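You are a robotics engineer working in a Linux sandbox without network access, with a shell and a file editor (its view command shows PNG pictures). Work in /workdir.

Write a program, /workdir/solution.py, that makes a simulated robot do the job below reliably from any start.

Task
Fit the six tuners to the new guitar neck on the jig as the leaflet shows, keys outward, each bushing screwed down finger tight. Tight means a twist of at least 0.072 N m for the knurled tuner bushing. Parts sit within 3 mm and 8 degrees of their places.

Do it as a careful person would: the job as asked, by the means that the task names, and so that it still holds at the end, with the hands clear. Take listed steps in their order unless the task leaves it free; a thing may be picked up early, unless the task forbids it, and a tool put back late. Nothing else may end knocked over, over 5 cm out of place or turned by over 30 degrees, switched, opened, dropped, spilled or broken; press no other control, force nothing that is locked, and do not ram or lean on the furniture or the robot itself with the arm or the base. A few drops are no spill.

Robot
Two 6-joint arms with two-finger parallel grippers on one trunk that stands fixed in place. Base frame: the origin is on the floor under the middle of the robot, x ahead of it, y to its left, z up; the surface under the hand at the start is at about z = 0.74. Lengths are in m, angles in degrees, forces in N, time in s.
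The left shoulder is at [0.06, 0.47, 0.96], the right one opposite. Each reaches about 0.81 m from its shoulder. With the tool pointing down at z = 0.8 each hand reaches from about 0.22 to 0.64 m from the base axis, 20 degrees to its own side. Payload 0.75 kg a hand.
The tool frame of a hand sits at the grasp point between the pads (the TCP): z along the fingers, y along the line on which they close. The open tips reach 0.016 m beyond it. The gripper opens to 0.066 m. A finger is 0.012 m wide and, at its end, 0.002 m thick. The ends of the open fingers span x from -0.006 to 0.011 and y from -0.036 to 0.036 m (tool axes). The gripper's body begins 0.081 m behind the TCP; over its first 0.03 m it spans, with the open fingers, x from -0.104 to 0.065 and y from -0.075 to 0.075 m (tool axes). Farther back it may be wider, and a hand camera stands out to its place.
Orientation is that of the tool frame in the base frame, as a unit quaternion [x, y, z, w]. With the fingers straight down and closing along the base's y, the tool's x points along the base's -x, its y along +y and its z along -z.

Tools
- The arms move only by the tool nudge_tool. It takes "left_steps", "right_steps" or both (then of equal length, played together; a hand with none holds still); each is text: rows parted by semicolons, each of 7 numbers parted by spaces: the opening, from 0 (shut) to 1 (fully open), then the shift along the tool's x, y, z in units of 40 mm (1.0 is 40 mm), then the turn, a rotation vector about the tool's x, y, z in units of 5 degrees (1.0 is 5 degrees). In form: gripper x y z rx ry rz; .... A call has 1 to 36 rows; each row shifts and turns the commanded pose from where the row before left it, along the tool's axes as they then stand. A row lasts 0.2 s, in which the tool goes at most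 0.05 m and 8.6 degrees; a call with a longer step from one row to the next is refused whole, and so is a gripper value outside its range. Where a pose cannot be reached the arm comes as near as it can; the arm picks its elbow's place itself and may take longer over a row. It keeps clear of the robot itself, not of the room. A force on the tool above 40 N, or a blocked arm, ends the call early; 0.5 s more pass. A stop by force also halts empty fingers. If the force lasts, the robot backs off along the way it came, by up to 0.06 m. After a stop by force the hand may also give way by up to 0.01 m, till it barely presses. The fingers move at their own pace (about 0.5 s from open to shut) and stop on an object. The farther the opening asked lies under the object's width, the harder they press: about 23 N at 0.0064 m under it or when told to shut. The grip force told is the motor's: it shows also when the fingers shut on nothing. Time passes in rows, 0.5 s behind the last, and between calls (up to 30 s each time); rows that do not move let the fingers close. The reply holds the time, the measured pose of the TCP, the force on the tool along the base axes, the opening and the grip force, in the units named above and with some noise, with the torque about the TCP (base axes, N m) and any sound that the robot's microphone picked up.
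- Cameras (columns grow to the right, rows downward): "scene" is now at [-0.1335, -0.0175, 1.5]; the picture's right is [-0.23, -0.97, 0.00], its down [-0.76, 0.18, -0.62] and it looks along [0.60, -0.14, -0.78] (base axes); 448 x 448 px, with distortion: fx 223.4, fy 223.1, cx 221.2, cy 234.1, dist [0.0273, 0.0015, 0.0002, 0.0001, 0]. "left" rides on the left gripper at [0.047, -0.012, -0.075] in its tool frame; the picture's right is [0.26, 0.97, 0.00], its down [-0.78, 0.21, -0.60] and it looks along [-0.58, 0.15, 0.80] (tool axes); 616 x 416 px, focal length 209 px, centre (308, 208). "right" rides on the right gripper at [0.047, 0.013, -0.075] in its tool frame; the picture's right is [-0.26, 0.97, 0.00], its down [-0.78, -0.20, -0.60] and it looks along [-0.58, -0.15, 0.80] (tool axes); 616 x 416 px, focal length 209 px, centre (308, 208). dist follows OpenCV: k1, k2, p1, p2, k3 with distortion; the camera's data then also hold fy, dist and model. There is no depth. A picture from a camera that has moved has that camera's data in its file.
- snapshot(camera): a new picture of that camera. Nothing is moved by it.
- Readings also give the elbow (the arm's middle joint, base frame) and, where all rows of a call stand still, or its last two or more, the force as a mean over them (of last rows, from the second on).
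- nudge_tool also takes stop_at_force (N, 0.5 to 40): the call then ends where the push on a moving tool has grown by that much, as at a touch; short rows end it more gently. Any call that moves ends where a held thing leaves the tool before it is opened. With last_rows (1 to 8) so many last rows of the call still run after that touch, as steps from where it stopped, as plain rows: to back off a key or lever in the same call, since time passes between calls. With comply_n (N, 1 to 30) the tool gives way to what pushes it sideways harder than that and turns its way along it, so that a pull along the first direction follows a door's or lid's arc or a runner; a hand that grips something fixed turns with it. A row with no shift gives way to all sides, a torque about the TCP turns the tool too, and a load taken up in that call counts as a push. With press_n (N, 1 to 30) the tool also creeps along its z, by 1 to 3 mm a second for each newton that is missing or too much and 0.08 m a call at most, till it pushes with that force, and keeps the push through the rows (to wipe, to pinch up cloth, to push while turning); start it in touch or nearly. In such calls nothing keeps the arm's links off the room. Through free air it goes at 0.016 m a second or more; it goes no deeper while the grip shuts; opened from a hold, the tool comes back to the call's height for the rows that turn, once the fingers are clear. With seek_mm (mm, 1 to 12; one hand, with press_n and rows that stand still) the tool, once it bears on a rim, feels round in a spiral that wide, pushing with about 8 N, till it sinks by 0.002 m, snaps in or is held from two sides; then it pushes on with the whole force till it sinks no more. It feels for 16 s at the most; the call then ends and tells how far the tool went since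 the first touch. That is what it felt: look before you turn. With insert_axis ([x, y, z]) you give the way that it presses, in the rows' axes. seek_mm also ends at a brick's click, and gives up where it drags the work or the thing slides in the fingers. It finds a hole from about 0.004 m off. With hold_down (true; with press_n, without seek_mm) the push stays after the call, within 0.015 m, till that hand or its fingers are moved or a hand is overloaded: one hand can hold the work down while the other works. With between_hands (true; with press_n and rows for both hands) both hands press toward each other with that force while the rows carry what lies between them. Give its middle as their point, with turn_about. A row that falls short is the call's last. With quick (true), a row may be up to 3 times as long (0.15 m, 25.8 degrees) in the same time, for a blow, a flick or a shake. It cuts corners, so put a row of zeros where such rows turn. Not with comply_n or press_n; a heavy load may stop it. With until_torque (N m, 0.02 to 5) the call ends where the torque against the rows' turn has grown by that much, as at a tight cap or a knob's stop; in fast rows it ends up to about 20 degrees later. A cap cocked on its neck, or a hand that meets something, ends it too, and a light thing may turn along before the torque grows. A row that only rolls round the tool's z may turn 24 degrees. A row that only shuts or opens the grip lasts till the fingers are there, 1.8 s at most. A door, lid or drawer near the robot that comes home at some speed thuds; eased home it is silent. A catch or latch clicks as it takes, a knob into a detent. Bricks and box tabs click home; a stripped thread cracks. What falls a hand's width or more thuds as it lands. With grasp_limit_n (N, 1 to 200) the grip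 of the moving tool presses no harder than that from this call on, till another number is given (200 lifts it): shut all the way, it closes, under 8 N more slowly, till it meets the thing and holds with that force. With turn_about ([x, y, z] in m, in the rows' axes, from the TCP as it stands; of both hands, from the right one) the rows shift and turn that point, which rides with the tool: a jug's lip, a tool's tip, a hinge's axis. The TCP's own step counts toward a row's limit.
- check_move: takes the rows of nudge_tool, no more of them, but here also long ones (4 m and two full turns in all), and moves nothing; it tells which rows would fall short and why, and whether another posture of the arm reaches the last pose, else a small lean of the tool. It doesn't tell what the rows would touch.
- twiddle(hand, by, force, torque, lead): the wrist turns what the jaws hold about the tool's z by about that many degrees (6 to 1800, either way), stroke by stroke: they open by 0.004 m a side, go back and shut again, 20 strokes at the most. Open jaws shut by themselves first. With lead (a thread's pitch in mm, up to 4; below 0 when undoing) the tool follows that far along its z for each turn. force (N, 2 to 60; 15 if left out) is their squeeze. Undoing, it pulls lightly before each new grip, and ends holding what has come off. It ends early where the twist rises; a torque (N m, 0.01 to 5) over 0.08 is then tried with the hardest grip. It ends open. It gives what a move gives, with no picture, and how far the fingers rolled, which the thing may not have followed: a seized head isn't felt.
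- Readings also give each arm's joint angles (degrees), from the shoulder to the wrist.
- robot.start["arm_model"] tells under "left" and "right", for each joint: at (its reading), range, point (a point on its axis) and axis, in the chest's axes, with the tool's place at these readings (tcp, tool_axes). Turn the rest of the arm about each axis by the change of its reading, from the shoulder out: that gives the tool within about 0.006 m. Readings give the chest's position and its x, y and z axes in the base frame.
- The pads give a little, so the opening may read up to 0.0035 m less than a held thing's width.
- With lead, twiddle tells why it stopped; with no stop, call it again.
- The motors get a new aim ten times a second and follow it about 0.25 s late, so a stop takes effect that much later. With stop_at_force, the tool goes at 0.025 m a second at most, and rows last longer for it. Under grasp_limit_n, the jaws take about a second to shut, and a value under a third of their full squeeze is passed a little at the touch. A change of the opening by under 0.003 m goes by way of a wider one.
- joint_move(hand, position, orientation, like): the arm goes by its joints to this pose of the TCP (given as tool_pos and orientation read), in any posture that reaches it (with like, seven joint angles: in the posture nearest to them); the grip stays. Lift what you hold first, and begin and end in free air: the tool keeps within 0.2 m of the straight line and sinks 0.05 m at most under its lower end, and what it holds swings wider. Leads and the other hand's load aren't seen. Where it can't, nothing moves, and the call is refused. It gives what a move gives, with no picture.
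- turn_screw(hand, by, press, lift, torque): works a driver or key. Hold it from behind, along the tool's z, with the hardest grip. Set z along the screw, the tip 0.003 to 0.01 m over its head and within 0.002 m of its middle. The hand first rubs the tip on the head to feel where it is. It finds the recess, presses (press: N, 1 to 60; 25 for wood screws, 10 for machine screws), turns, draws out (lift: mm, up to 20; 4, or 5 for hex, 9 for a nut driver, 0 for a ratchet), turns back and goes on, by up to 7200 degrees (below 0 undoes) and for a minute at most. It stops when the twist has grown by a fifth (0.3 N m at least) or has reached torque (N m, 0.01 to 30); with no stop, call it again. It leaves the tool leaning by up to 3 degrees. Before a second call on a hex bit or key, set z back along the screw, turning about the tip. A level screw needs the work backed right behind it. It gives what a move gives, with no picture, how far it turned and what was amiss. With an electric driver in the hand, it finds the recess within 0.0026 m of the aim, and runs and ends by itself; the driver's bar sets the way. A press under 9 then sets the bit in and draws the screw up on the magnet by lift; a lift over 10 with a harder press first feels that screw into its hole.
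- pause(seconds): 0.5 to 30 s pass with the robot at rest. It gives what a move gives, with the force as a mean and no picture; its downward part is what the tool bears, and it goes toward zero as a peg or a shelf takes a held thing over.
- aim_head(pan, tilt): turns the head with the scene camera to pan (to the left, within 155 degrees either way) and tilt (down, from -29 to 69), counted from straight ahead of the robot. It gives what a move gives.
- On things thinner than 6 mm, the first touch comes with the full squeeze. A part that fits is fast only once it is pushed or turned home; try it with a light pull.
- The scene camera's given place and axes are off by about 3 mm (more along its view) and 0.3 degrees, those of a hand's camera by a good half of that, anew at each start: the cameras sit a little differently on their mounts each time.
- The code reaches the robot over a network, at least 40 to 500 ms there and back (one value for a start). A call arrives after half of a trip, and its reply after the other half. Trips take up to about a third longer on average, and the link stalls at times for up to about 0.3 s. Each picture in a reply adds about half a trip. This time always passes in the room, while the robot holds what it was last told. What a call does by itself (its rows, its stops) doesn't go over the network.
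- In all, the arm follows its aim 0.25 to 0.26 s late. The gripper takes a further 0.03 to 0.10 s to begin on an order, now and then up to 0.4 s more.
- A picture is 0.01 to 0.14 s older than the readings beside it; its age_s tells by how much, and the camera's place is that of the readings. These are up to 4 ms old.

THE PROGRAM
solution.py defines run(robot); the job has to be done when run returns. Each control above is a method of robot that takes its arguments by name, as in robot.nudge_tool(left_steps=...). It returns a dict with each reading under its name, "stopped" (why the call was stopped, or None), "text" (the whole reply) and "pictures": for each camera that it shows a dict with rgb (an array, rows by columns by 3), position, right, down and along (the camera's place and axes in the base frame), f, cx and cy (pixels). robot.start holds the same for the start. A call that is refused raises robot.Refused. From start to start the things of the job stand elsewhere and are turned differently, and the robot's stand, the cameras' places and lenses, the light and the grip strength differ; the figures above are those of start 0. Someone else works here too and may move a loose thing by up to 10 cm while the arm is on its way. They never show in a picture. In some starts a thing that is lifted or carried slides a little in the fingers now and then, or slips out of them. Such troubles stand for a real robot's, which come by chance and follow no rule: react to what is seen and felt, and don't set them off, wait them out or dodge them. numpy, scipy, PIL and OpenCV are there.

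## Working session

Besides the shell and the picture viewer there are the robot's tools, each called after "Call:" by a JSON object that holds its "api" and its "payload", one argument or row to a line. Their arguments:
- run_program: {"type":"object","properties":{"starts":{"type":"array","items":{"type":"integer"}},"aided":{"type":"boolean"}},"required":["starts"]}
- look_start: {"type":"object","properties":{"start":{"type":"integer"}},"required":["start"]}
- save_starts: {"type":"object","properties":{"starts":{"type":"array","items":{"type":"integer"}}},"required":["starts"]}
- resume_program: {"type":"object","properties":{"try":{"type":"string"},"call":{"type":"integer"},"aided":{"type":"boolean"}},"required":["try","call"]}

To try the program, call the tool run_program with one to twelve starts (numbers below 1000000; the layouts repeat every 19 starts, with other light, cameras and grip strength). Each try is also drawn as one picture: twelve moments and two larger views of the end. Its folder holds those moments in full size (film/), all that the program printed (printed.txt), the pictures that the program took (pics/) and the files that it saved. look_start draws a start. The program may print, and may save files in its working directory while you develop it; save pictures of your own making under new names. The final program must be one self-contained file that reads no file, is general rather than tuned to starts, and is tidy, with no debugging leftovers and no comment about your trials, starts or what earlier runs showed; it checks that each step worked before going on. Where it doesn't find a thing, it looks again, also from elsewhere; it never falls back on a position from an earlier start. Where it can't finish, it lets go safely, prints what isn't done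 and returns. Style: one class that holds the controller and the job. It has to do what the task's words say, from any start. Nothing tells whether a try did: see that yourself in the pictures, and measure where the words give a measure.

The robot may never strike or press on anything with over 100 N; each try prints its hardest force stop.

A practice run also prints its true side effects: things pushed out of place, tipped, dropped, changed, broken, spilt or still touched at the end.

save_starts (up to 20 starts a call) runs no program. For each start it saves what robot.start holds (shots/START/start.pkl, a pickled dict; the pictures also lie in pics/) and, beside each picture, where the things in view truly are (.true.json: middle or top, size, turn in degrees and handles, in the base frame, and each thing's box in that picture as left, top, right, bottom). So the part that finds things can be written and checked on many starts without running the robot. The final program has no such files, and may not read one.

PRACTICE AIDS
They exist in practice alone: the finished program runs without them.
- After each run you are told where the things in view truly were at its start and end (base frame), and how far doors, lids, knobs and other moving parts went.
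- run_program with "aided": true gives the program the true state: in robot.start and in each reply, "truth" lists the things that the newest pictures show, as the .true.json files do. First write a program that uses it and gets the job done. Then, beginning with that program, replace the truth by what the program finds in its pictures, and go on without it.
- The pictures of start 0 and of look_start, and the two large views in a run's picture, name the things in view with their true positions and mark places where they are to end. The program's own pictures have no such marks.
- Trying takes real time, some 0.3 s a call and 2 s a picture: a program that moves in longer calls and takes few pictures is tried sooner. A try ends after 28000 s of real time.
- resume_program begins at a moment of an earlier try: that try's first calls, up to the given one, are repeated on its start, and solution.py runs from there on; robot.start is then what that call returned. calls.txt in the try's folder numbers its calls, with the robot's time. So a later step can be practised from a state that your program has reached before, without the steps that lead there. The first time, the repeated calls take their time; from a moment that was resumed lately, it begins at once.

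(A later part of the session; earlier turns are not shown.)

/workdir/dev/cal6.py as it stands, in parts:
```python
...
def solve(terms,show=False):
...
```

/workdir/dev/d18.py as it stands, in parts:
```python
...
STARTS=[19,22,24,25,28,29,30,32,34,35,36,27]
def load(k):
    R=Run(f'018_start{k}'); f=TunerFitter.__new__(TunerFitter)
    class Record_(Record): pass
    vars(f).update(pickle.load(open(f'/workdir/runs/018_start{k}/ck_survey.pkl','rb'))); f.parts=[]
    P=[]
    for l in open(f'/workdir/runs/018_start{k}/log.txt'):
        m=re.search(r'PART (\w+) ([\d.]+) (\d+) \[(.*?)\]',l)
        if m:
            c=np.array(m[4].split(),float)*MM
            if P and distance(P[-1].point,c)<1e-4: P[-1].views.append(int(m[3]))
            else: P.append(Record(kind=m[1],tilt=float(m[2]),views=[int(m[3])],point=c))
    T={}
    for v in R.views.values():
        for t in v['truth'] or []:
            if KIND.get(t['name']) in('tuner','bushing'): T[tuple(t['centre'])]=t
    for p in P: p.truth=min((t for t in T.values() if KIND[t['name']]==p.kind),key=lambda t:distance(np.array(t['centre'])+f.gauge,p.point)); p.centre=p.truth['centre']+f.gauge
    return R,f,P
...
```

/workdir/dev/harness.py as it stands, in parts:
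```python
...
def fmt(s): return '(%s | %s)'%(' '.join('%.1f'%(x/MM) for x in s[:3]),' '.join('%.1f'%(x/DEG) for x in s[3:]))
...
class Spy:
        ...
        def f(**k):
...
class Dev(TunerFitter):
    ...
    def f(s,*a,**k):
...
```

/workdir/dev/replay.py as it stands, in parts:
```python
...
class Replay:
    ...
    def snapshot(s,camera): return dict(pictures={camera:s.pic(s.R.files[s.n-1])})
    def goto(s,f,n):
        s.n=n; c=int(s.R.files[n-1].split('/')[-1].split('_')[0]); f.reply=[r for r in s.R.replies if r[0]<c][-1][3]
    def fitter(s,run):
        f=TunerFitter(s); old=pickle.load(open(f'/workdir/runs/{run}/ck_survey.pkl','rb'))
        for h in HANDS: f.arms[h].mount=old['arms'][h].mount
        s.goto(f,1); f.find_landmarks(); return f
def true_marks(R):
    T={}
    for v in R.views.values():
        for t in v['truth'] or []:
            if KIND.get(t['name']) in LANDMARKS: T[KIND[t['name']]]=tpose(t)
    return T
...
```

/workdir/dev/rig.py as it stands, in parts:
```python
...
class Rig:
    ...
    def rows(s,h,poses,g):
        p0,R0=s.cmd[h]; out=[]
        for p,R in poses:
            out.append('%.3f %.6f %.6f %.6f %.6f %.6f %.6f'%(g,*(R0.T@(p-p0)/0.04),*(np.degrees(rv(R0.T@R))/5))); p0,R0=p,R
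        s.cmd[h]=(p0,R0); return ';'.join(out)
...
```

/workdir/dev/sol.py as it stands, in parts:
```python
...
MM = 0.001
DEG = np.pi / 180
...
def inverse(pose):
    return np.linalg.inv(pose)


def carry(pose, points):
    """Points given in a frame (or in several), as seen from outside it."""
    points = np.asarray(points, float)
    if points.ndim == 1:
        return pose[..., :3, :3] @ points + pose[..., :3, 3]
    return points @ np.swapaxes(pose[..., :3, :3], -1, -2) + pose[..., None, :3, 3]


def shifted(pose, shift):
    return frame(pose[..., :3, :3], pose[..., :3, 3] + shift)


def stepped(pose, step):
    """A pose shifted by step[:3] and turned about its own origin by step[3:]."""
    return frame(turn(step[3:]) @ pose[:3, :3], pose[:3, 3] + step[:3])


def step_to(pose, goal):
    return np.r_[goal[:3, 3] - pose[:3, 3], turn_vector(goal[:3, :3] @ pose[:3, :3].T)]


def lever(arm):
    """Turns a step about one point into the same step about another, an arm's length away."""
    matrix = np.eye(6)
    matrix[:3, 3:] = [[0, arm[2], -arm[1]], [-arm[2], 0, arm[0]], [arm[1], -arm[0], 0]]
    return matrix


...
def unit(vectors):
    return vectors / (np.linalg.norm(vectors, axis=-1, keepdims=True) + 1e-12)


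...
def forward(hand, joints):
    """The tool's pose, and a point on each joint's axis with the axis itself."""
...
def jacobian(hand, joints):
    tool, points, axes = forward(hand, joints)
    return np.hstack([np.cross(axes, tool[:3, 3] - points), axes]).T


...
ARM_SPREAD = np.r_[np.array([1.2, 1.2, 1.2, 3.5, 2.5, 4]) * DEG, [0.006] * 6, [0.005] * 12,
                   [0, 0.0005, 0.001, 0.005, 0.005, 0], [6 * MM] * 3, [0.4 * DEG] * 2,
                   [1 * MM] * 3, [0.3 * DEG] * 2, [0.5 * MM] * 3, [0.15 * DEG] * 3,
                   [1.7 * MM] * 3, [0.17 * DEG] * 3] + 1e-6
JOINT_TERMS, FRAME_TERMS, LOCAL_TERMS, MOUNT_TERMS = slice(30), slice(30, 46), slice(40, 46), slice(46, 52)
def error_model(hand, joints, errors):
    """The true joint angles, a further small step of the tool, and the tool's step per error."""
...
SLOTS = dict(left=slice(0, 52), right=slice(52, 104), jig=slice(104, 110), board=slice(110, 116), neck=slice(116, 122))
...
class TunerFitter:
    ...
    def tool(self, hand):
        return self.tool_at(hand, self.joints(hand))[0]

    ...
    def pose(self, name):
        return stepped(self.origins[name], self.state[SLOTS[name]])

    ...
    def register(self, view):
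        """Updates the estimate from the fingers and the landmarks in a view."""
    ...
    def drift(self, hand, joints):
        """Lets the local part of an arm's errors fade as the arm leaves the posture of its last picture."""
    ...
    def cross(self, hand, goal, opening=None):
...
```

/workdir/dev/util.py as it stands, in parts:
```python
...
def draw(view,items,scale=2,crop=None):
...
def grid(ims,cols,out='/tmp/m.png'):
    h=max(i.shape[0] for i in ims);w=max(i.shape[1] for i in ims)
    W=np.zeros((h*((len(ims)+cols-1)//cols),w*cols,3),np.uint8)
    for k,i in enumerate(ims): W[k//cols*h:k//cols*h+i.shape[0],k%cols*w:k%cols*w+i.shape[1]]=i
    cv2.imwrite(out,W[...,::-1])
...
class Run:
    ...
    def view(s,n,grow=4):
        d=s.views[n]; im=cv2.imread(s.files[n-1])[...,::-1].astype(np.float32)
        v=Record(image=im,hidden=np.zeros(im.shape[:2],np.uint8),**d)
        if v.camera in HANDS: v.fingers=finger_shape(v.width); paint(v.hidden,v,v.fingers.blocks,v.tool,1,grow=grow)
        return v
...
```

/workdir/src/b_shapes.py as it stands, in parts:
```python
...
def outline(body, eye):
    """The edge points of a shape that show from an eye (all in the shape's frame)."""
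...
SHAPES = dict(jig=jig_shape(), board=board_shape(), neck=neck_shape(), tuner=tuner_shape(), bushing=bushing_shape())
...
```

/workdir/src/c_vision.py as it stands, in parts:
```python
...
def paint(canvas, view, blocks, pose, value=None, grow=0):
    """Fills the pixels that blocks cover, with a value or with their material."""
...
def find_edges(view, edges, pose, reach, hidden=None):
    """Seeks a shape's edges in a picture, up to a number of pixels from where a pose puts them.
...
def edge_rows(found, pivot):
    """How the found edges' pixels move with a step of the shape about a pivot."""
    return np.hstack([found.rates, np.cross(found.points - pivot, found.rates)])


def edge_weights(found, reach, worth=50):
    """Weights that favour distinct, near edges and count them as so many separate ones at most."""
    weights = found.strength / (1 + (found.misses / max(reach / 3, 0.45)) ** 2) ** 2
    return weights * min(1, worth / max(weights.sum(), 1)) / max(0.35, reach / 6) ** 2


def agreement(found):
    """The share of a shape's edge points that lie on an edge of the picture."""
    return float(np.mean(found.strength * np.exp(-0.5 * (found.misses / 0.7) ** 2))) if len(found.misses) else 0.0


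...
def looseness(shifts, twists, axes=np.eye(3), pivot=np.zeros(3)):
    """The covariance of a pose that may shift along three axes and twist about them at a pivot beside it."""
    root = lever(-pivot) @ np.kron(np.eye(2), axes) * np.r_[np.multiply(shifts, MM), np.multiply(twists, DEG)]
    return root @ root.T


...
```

View /tmp/m.png

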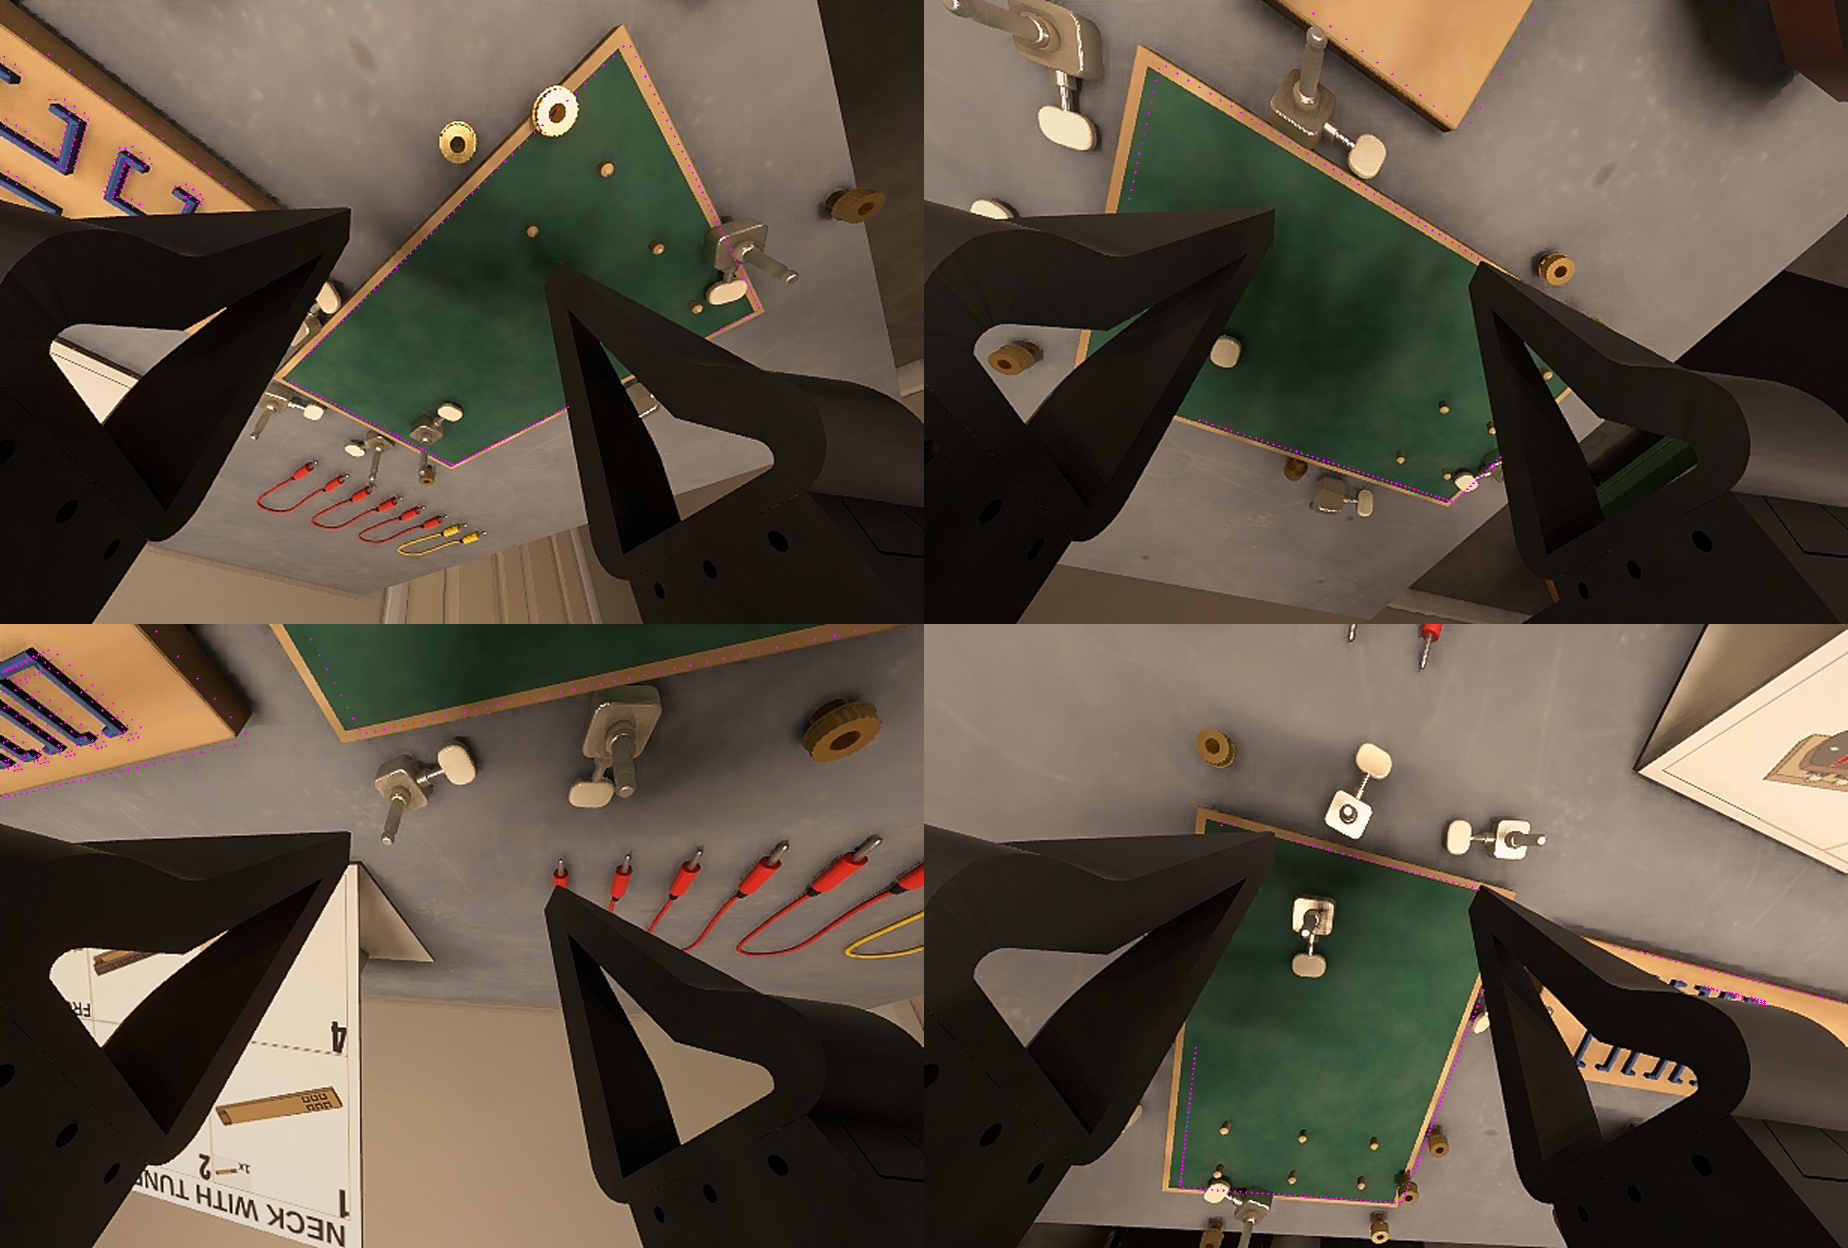

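```bash
cd /workdir/dev; cat > cal8.py <<'E'
from replay import *
from d18 import STARTS
out={}
for k in STARTS:
    if k in(32,35): continue
    run=f'018_start{k}'; r=Replay(run); f=r.fitter(run); T=true_marks(r.R); rows=[]
    if 'jig' not in T: T['jig']=shifted(T['board'],(.07,-.44,0))
    for n in range(2,len(r.R.views)+1):
        r.goto(f,n); v=f.snapshot(r.R.views[n]['camera']); 
        if n>5 and n!=6 and n!=7:
            terms=np.arange(122)[SLOTS[v.camera]][LOCAL_TERMS]; f.drift(v.camera,v.joints); f.spread[terms,terms]+=np.r_[[2.5*MM]*3,[.4*DEG]*3]**2
        f.register(v)
        # independent camera fit against the true jig and board
        G=T['board']@inverse(f.pose('board')); C=G@v.pose; v.pose=C; S=looseness((3,3,3),(1,1,1)); step=np.zeros(6)
        for reach in (5,3,2,2,2):
            v.pose=stepped(C,step); I=np.zeros((6,6)); b=np.zeros(6); ag={}
            for m in ('board','jig'):
                h=v.hidden.copy(); paint(h,v,SHAPES['neck'].blocks,G@f.pose('neck'),1,grow=3)
                fo=find_edges(v,outline(SHAPES[m],carry(inverse(T[m]),v.pose[:3,3])),T[m],reach,h)
                if len(fo.misses)<15: continue
                R_=-edge_rows(fo,v.pose[:3,3]); W=R_.T*edge_weights(fo,reach); I+=W@R_; b+=W@fo.misses; ag[m]=agreement(fo)
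            step=np.linalg.solve(inverse(S)+I,b+I@step)
        rows.append(dict(n=n,h=v.camera,joints=v.joints,pose=stepped(C,step),info=I,ag=ag,mount=f.arms[v.camera].mount,fingers=f.state[SLOTS[v.camera]][MOUNT_TERMS].copy()))
    out[k]=rows; print(k,[round(min(x['ag'].values(),default=0),2) for x in rows],flush=True)
pickle.dump(out,open('/workdir/cache/cal8.pkl','wb'))
E
time python cal8.py
```

```text
19 [0.84, 0.74, 0.74, 0.77, 0.82, 0.74, 0.77, 0.99, 0.97, 0.77, 0.85, 0.78, 0.71, 0.78, 0.76, 0.65, 0.74, 0.82, 0.74, 0.82, 0.88, 0.79, 0.77, 0.8, 0.98, 0.79, 0.94, 0.94, 0.99, 0.99, 0.98, 0.99, 0.85, 1.0]
22 [0.85, 0.74, 0.75, 0.8, 0.81, 0.69, 0.64, 0.99, 0.99, 0.77, 0.62, 0.73, 0.69, 0.78, 0.8, 0.65, 0.64, 0.75, 0.62, 0.75, 0.99, 0.76, 0.77, 0.82, 0.74, 1.0, 0.99, 0.99, 1.0, 0.99, 1.0, 0.75, 0.99, 0.99]
24 [0.84, 0.75, 0.73, 0.74, 0.81, 0.7, 0.65, 0.96, 0.92, 0.77, 0.6, 0.65, 0.68, 0.77, 0.67, 0.76, 0.59, 0.72, 0.94, 0.67, 0.76, 0.73, 0.77, 0.73, 0.95, 0.93, 0.9, 0.72, 0.97, 0.88, 0.99, 0.99, 0, 0.95]
25 [0.81, 0.65, 0.71, 0.76, 0.82, 0.69, 0.7, 0.97, 0.94, 0.77, 0.75, 0.77, 0.73, 0.81, 0.71, 0.8, 0.85, 0.71, 0.81, 0.74, 0.95, 0.61, 0.92, 0.68, 0.74, 0.79, 0.92, 0.89, 0.9, 0.91, 0.64, 0.75, 0.99, 0.98]
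28 [0.78, 0.6, 0.72, 0.71, 0.8, 0.77, 0.72, 1.0, 0.99, 0.8, 0.72, 0.91, 0.67, 0.7, 0.67, 0.78, 0.7, 0.68, 0.68, 0.79, 0.76, 0.78, 0.99, 0.76, 0.75, 0, 0.99, 0.97, 0.99, 0.98, 0.99, 0.98, 0.98, 0.99]
29 [0.8, 0.73, 0.68, 0.68, 0.79, 0.74, 0.73, 0.99, 0.77, 0.79, 0.97, 0.79, 0.71, 0.79, 0.74, 0.57, 0.76, 0.82, 0.76, 0.81, 0.51, 0.81, 0.84, 0.79, 0.85, 0.67, 0.97, 0.96, 0.86, 0.81, 0.97, 0.96, 0.69, 0.67]
30 [0.82, 0.68, 0.77, 0.84, 0.8, 0.77, 0.78, 0.99, 0.98, 0.8, 0.72, 0.78, 0.73, 0.77, 0.77, 0.74, 0.74, 0.76, 1.0, 0.74, 0.99, 0.73, 0.78, 0.84, 0.97, 0.85, 0.97, 0.93, 0.99, 0.99, 1.0, 0.97, 0.97, 1.0]
34 [0.84, 0.79, 0.84, 0.88, 0.81, 0.78, 0.79, 0.97, 0.94, 0.78, 0.73, 0.8, 0.75, 0.76, 0.82, 0.77, 0.76, 0.83, 0.76, 0.81, 0.53, 0.74, 0.87, 0.84, 0.88, 0.74, 0.9, 1.0, 0.98, 0.97, 0.98, 0.98, 0.74, 0.99]
36 [0.85, 0.7, 0.83, 0.83, 0.79, 0.73, 0.82, 0.91, 0.92, 0.76, 0.72, 0.83, 0.72, 0.82, 0.75, 0.79, 0.79, 0.74, 0.61, 0.73, 0.85, 0.78, 0.92, 0.63, 0.93, 0.75, 0.85, 0.84, 0.87, 0.88, 0.9, 0.67, 0.92, 0.79]
27 [0.86, 0.75, 0.75, 0.8, 0.79, 0.71, 0.62, 0.9, 0.93, 0.76, 0.65, 0.75, 0.7, 0.69, 0.59, 0.71, 0.67, 0.68, 0.93, 0.7, 0.69, 0.8, 0.9, 0.76, 0.94, 0.93, 0.94, 0.73, 0.84, 0.89, 0.88, 0.93, 0.88, 0.6]
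real	2m30.389s
user	4m33.709s
sys	0m11.784s
```

```bash
cd /workdir/dev; cat > cal9.py <<'E'
from util import *
from scipy.optimize import minimize
D=pickle.load(open('/workdir/cache/cal8.pkl','rb')); sets=[]
for k,rows in D.items():
    rows=[r for r in rows if r['h']=='left' and min(r['ag'].values(),default=0)>.6]; e=np.zeros(52); e[MOUNT_TERMS]=rows[-1]['fingers']
    for it in range(4):
        J=[];Y=[];N=[];X=[]
        for r in rows:
            true,step,rates=error_model('left',r['joints'],e); tool=stepped(forward('left',true)[0],step); C=tool@stepped(r['mount'],e[MOUNT_TERMS])
            L=lever(C[:3,3]-tool[:3,3]); A=L@rates; A[:,MOUNT_TERMS]=np.kron(np.eye(2),tool[:3,:3]); A[:,LOCAL_TERMS]=0
            _,pts,ax=forward('left',true); jac=L@jacobian('left',true); q=r['joints']
            ex={}
            for j in range(6): ex['h2_%d'%j]=np.c_[jac[:,j]*np.sin(2*q[j]),jac[:,j]*np.cos(2*q[j])]
            ex['flange_xy']=np.r_[tool[:3,:2],np.zeros((3,2))]
            rot=lambda a,p: np.r_[np.cross(a,C[:3,3]-p),a]
            ex['tw45']=rot(np.cross(ax[4],ax[5]),pts[4])[:,None]; ex['tw34']=rot(unit(np.cross(ax[3],ax[4])),pts[4])[:,None]; ex['tw23']=rot(np.cross(ax[2],ax[3]),pts[2])[:,None]
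            ex['off45']=np.r_[np.c_[ax[4],np.cross(ax[4],ax[5])],np.zeros((3,2))]
            ex['tilt_tcp']=np.c_[rot(tool[:3,0],pts[4]),rot(tool[:3,1],pts[4])]
            J.append(A); Y.append(step_to(C,r['pose'])); N.append(inverse(r['info']+np.diag(1/np.r_[[.01]*3,[.05]*3]**2))); X.append(ex)
        e0=np.zeros(52); e0[MOUNT_TERMS]=rows[-1]['fingers']; S=ARM_SPREAD.copy(); S[MOUNT_TERMS]=[.0003]*3+[.002]*3
        H=np.diag(1/S**2); g=-H@(e-e0)
        for A,y,n in zip(J,Y,N): W=inverse(n+np.diag(ARM_SPREAD[LOCAL_TERMS]**2)); H+=A.T@W@A; g+=A.T@W@y
        y=np.concatenate(Y)+np.vstack(J)@(e-e0); e=e+np.linalg.solve(H,g)
    res=np.array(Y); print(k,len(rows),'rms mm',np.sqrt((res[:,:3]**2).sum(1).mean())/MM,'max',np.linalg.norm(res[:,:3],axis=1).max()/MM,'z>2:',[(i,round(z,1)) for i,z in enumerate((e-e0)/S) if abs(z)>2])
    sets.append((np.vstack(J),y,N,{n:np.vstack([x[n] for x in X]) for n in X[0]}))
groups={'off%d'%j:[j] for j in range(6)}
for t,name in enumerate(('gain','sin','cos','grav')):
    groups[name+'A']=[6*t+6+j for j in range(3)]
    for j in(3,4,5): groups[name+str(j)]=[6*t+6+j]
groups.update(base=[30,31,32],basetilt=[33,34],links=[35,36,37],flange=[38,39],mountT=[46,47,48],mountR=[49,50,51])
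names=list(groups)+list(sets[0][3])+['locT','locR']; x0=[S[g[0]] if S[g[0]]>1e-5 else 1e-4 for g in groups.values()]+[.001]*len(sets[0][3])+[.0005,.0026]
x0[names.index('gravA')]=.001
from scipy.linalg import block_diag,cho_factor,cho_solve
Ks=[]
for A,y,N,X in sets:
    F=[A[:,g] for g in groups.values()]+list(X.values())+[np.kron(np.eye(len(N)),np.eye(6)[:,:3]),np.kron(np.eye(len(N)),np.eye(6)[:,3:])]
    Ks.append((F,[f@f.T for f in F],block_diag(*N),y))
def nll(l):
    v=np.exp(2*l); tot=0; g=np.zeros(len(l))
    for F,K,N,y in Ks:
        C=N+sum(a*b for a,b in zip(v,K)); Ci=inverse(C); a=Ci@y; tot+=.5*(y@a+np.linalg.slogdet(C)[1])
        g+=v*np.array([(Ci*k).sum()-((f.T@a)**2).sum() for f,k in zip(F,K)])
    return tot,g
l0=np.log(x0); print(nll(l0)[0]); r=minimize(nll,l0,jac=True,method='L-BFGS-B',bounds=[(-11,-2)]*len(l0),options=dict(maxiter=80)); print(r.fun)
for i,n in enumerate(names):
    l=r.x.copy(); l[i]=-12; print('%s %.4f(%.4f) d%.0f'%(n,np.exp(r.x[i]),x0[i],nll(l)[0]-r.fun),end=' | ')
E
time OMP_NUM_THREADS=1 python cal9.py
```

```text
19 26 rms mm 0.796107999077521 max 2.341858294836784 z>2: [(46, np.float64(-2.1))]
22 28 rms mm 0.7361716437865083 max 2.1535090776859414 z>2: []
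24 28 rms mm 1.2080577106330728 max 2.73907330337426 z>2: []
25 30 rms mm 1.610039557542894 max 6.663654478248142 z>2: []
28 29 rms mm 1.1820276793042586 max 3.498388303524268 z>2: [(47, np.float64(2.5))]
29 27 rms mm 0.8632534230318442 max 2.1289899347234367 z>2: []
30 30 rms mm 0.9607315005826396 max 2.0702186100064965 z>2: []
34 29 rms mm 1.0214125077832727 max 2.34379373471803 z>2: [(38, np.float64(3.6)), (47, np.float64(8.0)), (49, np.float64(-2.6)), (51, np.float64(-2.4))]
36 30 rms mm 0.7922391850348836 max 1.7109868055284518 z>2: [(37, np.float64(-3.2)), (46, np.float64(3.9)), (47, np.float64(-3.5))]
27 28 rms mm 1.4316628464753718 max 3.3905908846864876 z>2: []
-10125.722244802599
-10693.296460267586
off0 0.0117(0.0209) d1704 | off1 0.0073(0.0209) d35 | off2 0.0068(0.0209) d51 | off3 0.0386(0.0611) d22842 | off4 0.0175(0.0436) d1329 | off5 0.0539(0.0698) d30388 | gainA 0.0001(0.0060) d-0 | gain3 0.0000(0.0060) d-0 | gain4 0.0000(0.0060) d-0 | gain5 0.0000(0.0060) d0 | sinA 0.0010(0.0050) d4 | sin3 0.0000(0.0050) d-0 | sin4 0.0000(0.0050) d-0 | sin5 0.0000(0.0050) d-0 | cosA 0.0000(0.0050) d-0 | cos3 0.0004(0.0050) d-0 | cos4 0.0000(0.0050) d-0 | cos5 0.0003(0.0050) d1 | gravA 0.0000(0.0010) d-0 | grav3 0.0001(0.0050) d-0 | grav4 0.0000(0.0050) d-0 | grav5 0.0001(0.0001) d0 | base 0.0023(0.0060) d670 | basetilt 0.0042(0.0070) d299 | links 0.0009(0.0010) d39 | flange 0.0043(0.0052) d1180 | mountT 0.0012(0.0003) d1235 | mountR 0.0002(0.0020) d-0 | h2_0 0.0001(0.0010) d-0 | h2_1 0.0008(0.0010) d2 | h2_2 0.0000(0.0010) d-0 | h2_3 0.0000(0.0010) d-0 | h2_4 0.0000(0.0010) d-0 | h2_5 0.0000(0.0010) d-0 | flange_xy 0.0000(0.0010) d-0 | tw45 0.0006(0.0010) d1 | tw34 0.0009(0.0010) d5 | tw23 0.0000(0.0010) d-0 | off45 0.0003(0.0010) d2 | tilt_tcp 0.0001(0.0010) d-0 | locT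 0.0003(0.0005) d575 | locR 0.0008(0.0026) d236 | 
real	0m13.527s
user	0m12.788s
sys	0m0.613s
```

```bash
cd /workdir/dev; cat > t13.py <<'E'
from replay import *
from d18 import STARTS
ims=[]
for k in STARTS:
    R=Run(f'018_start{k}'); o=[k]; old=pickle.load(open(f'/workdir/runs/018_start{k}/ck_survey.pkl','rb'))
    for h,ns in (('right',(2,3,4,5)),('left',(6,7,8,9,10,11))):
        ag=[]
        for n in ns:
            v=R.view(n); ag.append(agreement(find_edges(v,outline(v.fingers,carry(inverse(v.tool),v.pose[:3,3])),v.tool,2,0*v.hidden)))
        o+=[h[0],np.round(ag,2),fmt(old['state'][SLOTS[h]][MOUNT_TERMS])]
    print(*o)
    if k in(34,36,19): ims.append(draw(v,[(v.fingers,v.tool,(0,255,255))],2)[220:700,250:1000])
grid(ims,2)
E
python t13.py
```

```text
19 r [0.68 0.67 0.62 0.65] (0.3 0.8 1.8 mm | 0.02 0.00 0.00 deg) l [0.57 0.59 0.65 0.65 0.62 0.59] (0.9 -0.3 -2.7 mm | 0.10 -0.04 -0.39 deg)
22 r [0.39 0.37 0.43 0.39] (0.6 -0.3 -2.2 mm | 0.02 0.08 -0.00 deg) l [0.75 0.84 0.86 0.84 0.75 0.81] (0.2 -1.2 -2.1 mm | -0.09 -0.03 -0.22 deg)
24 r [0.27 0.24 0.22 0.26] (-0.0 0.2 -1.0 mm | 0.14 -0.21 0.32 deg) l [0.73 0.83 0.8  0.83 0.72 0.83] (2.1 -0.3 -3.4 mm | -0.01 -0.07 -0.13 deg)
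25 r [0.72 0.66 0.59 0.67] (0.7 1.5 -1.3 mm | 0.18 0.01 -0.15 deg) l [0.81 0.82 0.86 0.86 0.79 0.85] (-0.9 -2.0 0.3 mm | -0.17 -0.13 -0.19 deg)
28 r [0.25 0.24 0.26 0.25] (0.5 -0.1 -1.7 mm | -0.13 0.09 -0.07 deg) l [0.8  0.87 0.86 0.86 0.81 0.74] (-0.8 -0.1 0.8 mm | -0.19 -0.01 -0.20 deg)
29 r [0.26 0.25 0.27 0.31] (0.3 -0.2 -1.7 mm | 0.23 0.29 -0.17 deg) l [0.49 0.69 0.86 0.86 0.84 0.77] (1.1 1.0 0.1 mm | -0.05 -0.19 -0.17 deg)
30 r [0.89 0.87 0.81 0.84] (0.0 1.1 0.2 mm | 0.01 0.12 0.07 deg) l [0.86 0.89 0.82 0.86 0.81 0.77] (-0.8 -0.4 -0.5 mm | -0.13 0.08 -0.24 deg)
32 r [0.39 0.36 0.4  0.37] (1.0 0.3 -2.0 mm | 0.06 -0.12 -0.00 deg) l [0.77 0.9  0.86 0.87 0.8  0.89] (1.7 -0.7 -3.0 mm | -0.02 0.03 -0.12 deg)
34 r [0.32 0.38 0.41 0.43] (-0.2 1.7 0.1 mm | 0.11 0.27 1.01 deg) l [0.25 0.31 0.3  0.28 0.3  0.31] (-0.4 -1.6 -0.9 mm | -0.24 0.07 -1.22 deg)
35 r [0.8  0.77 0.74 0.8 ] (-0.2 -1.3 1.4 mm | 0.13 -0.13 0.19 deg) l [0.75 0.87 0.84 0.87 0.8  0.83] (1.4 -0.4 -0.3 mm | -0.39 -0.07 0.07 deg)
36 r [0.6  0.8  0.78 0.81] (-1.8 -0.7 3.2 mm | 0.05 -0.28 0.15 deg) l [0.39 0.38 0.41 0.37 0.47 0.49] (-1.1 -1.2 4.7 mm | -0.26 -0.09 -0.94 deg)
27 r [0.82 0.86 0.8  0.81] (-0.3 -0.9 1.5 mm | 0.31 0.21 0.11 deg) l [0.54 0.55 0.53 0.54 0.54 0.54] (0.6 -0.2 -1.2 mm | -0.33 0.04 -0.46 deg)
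```

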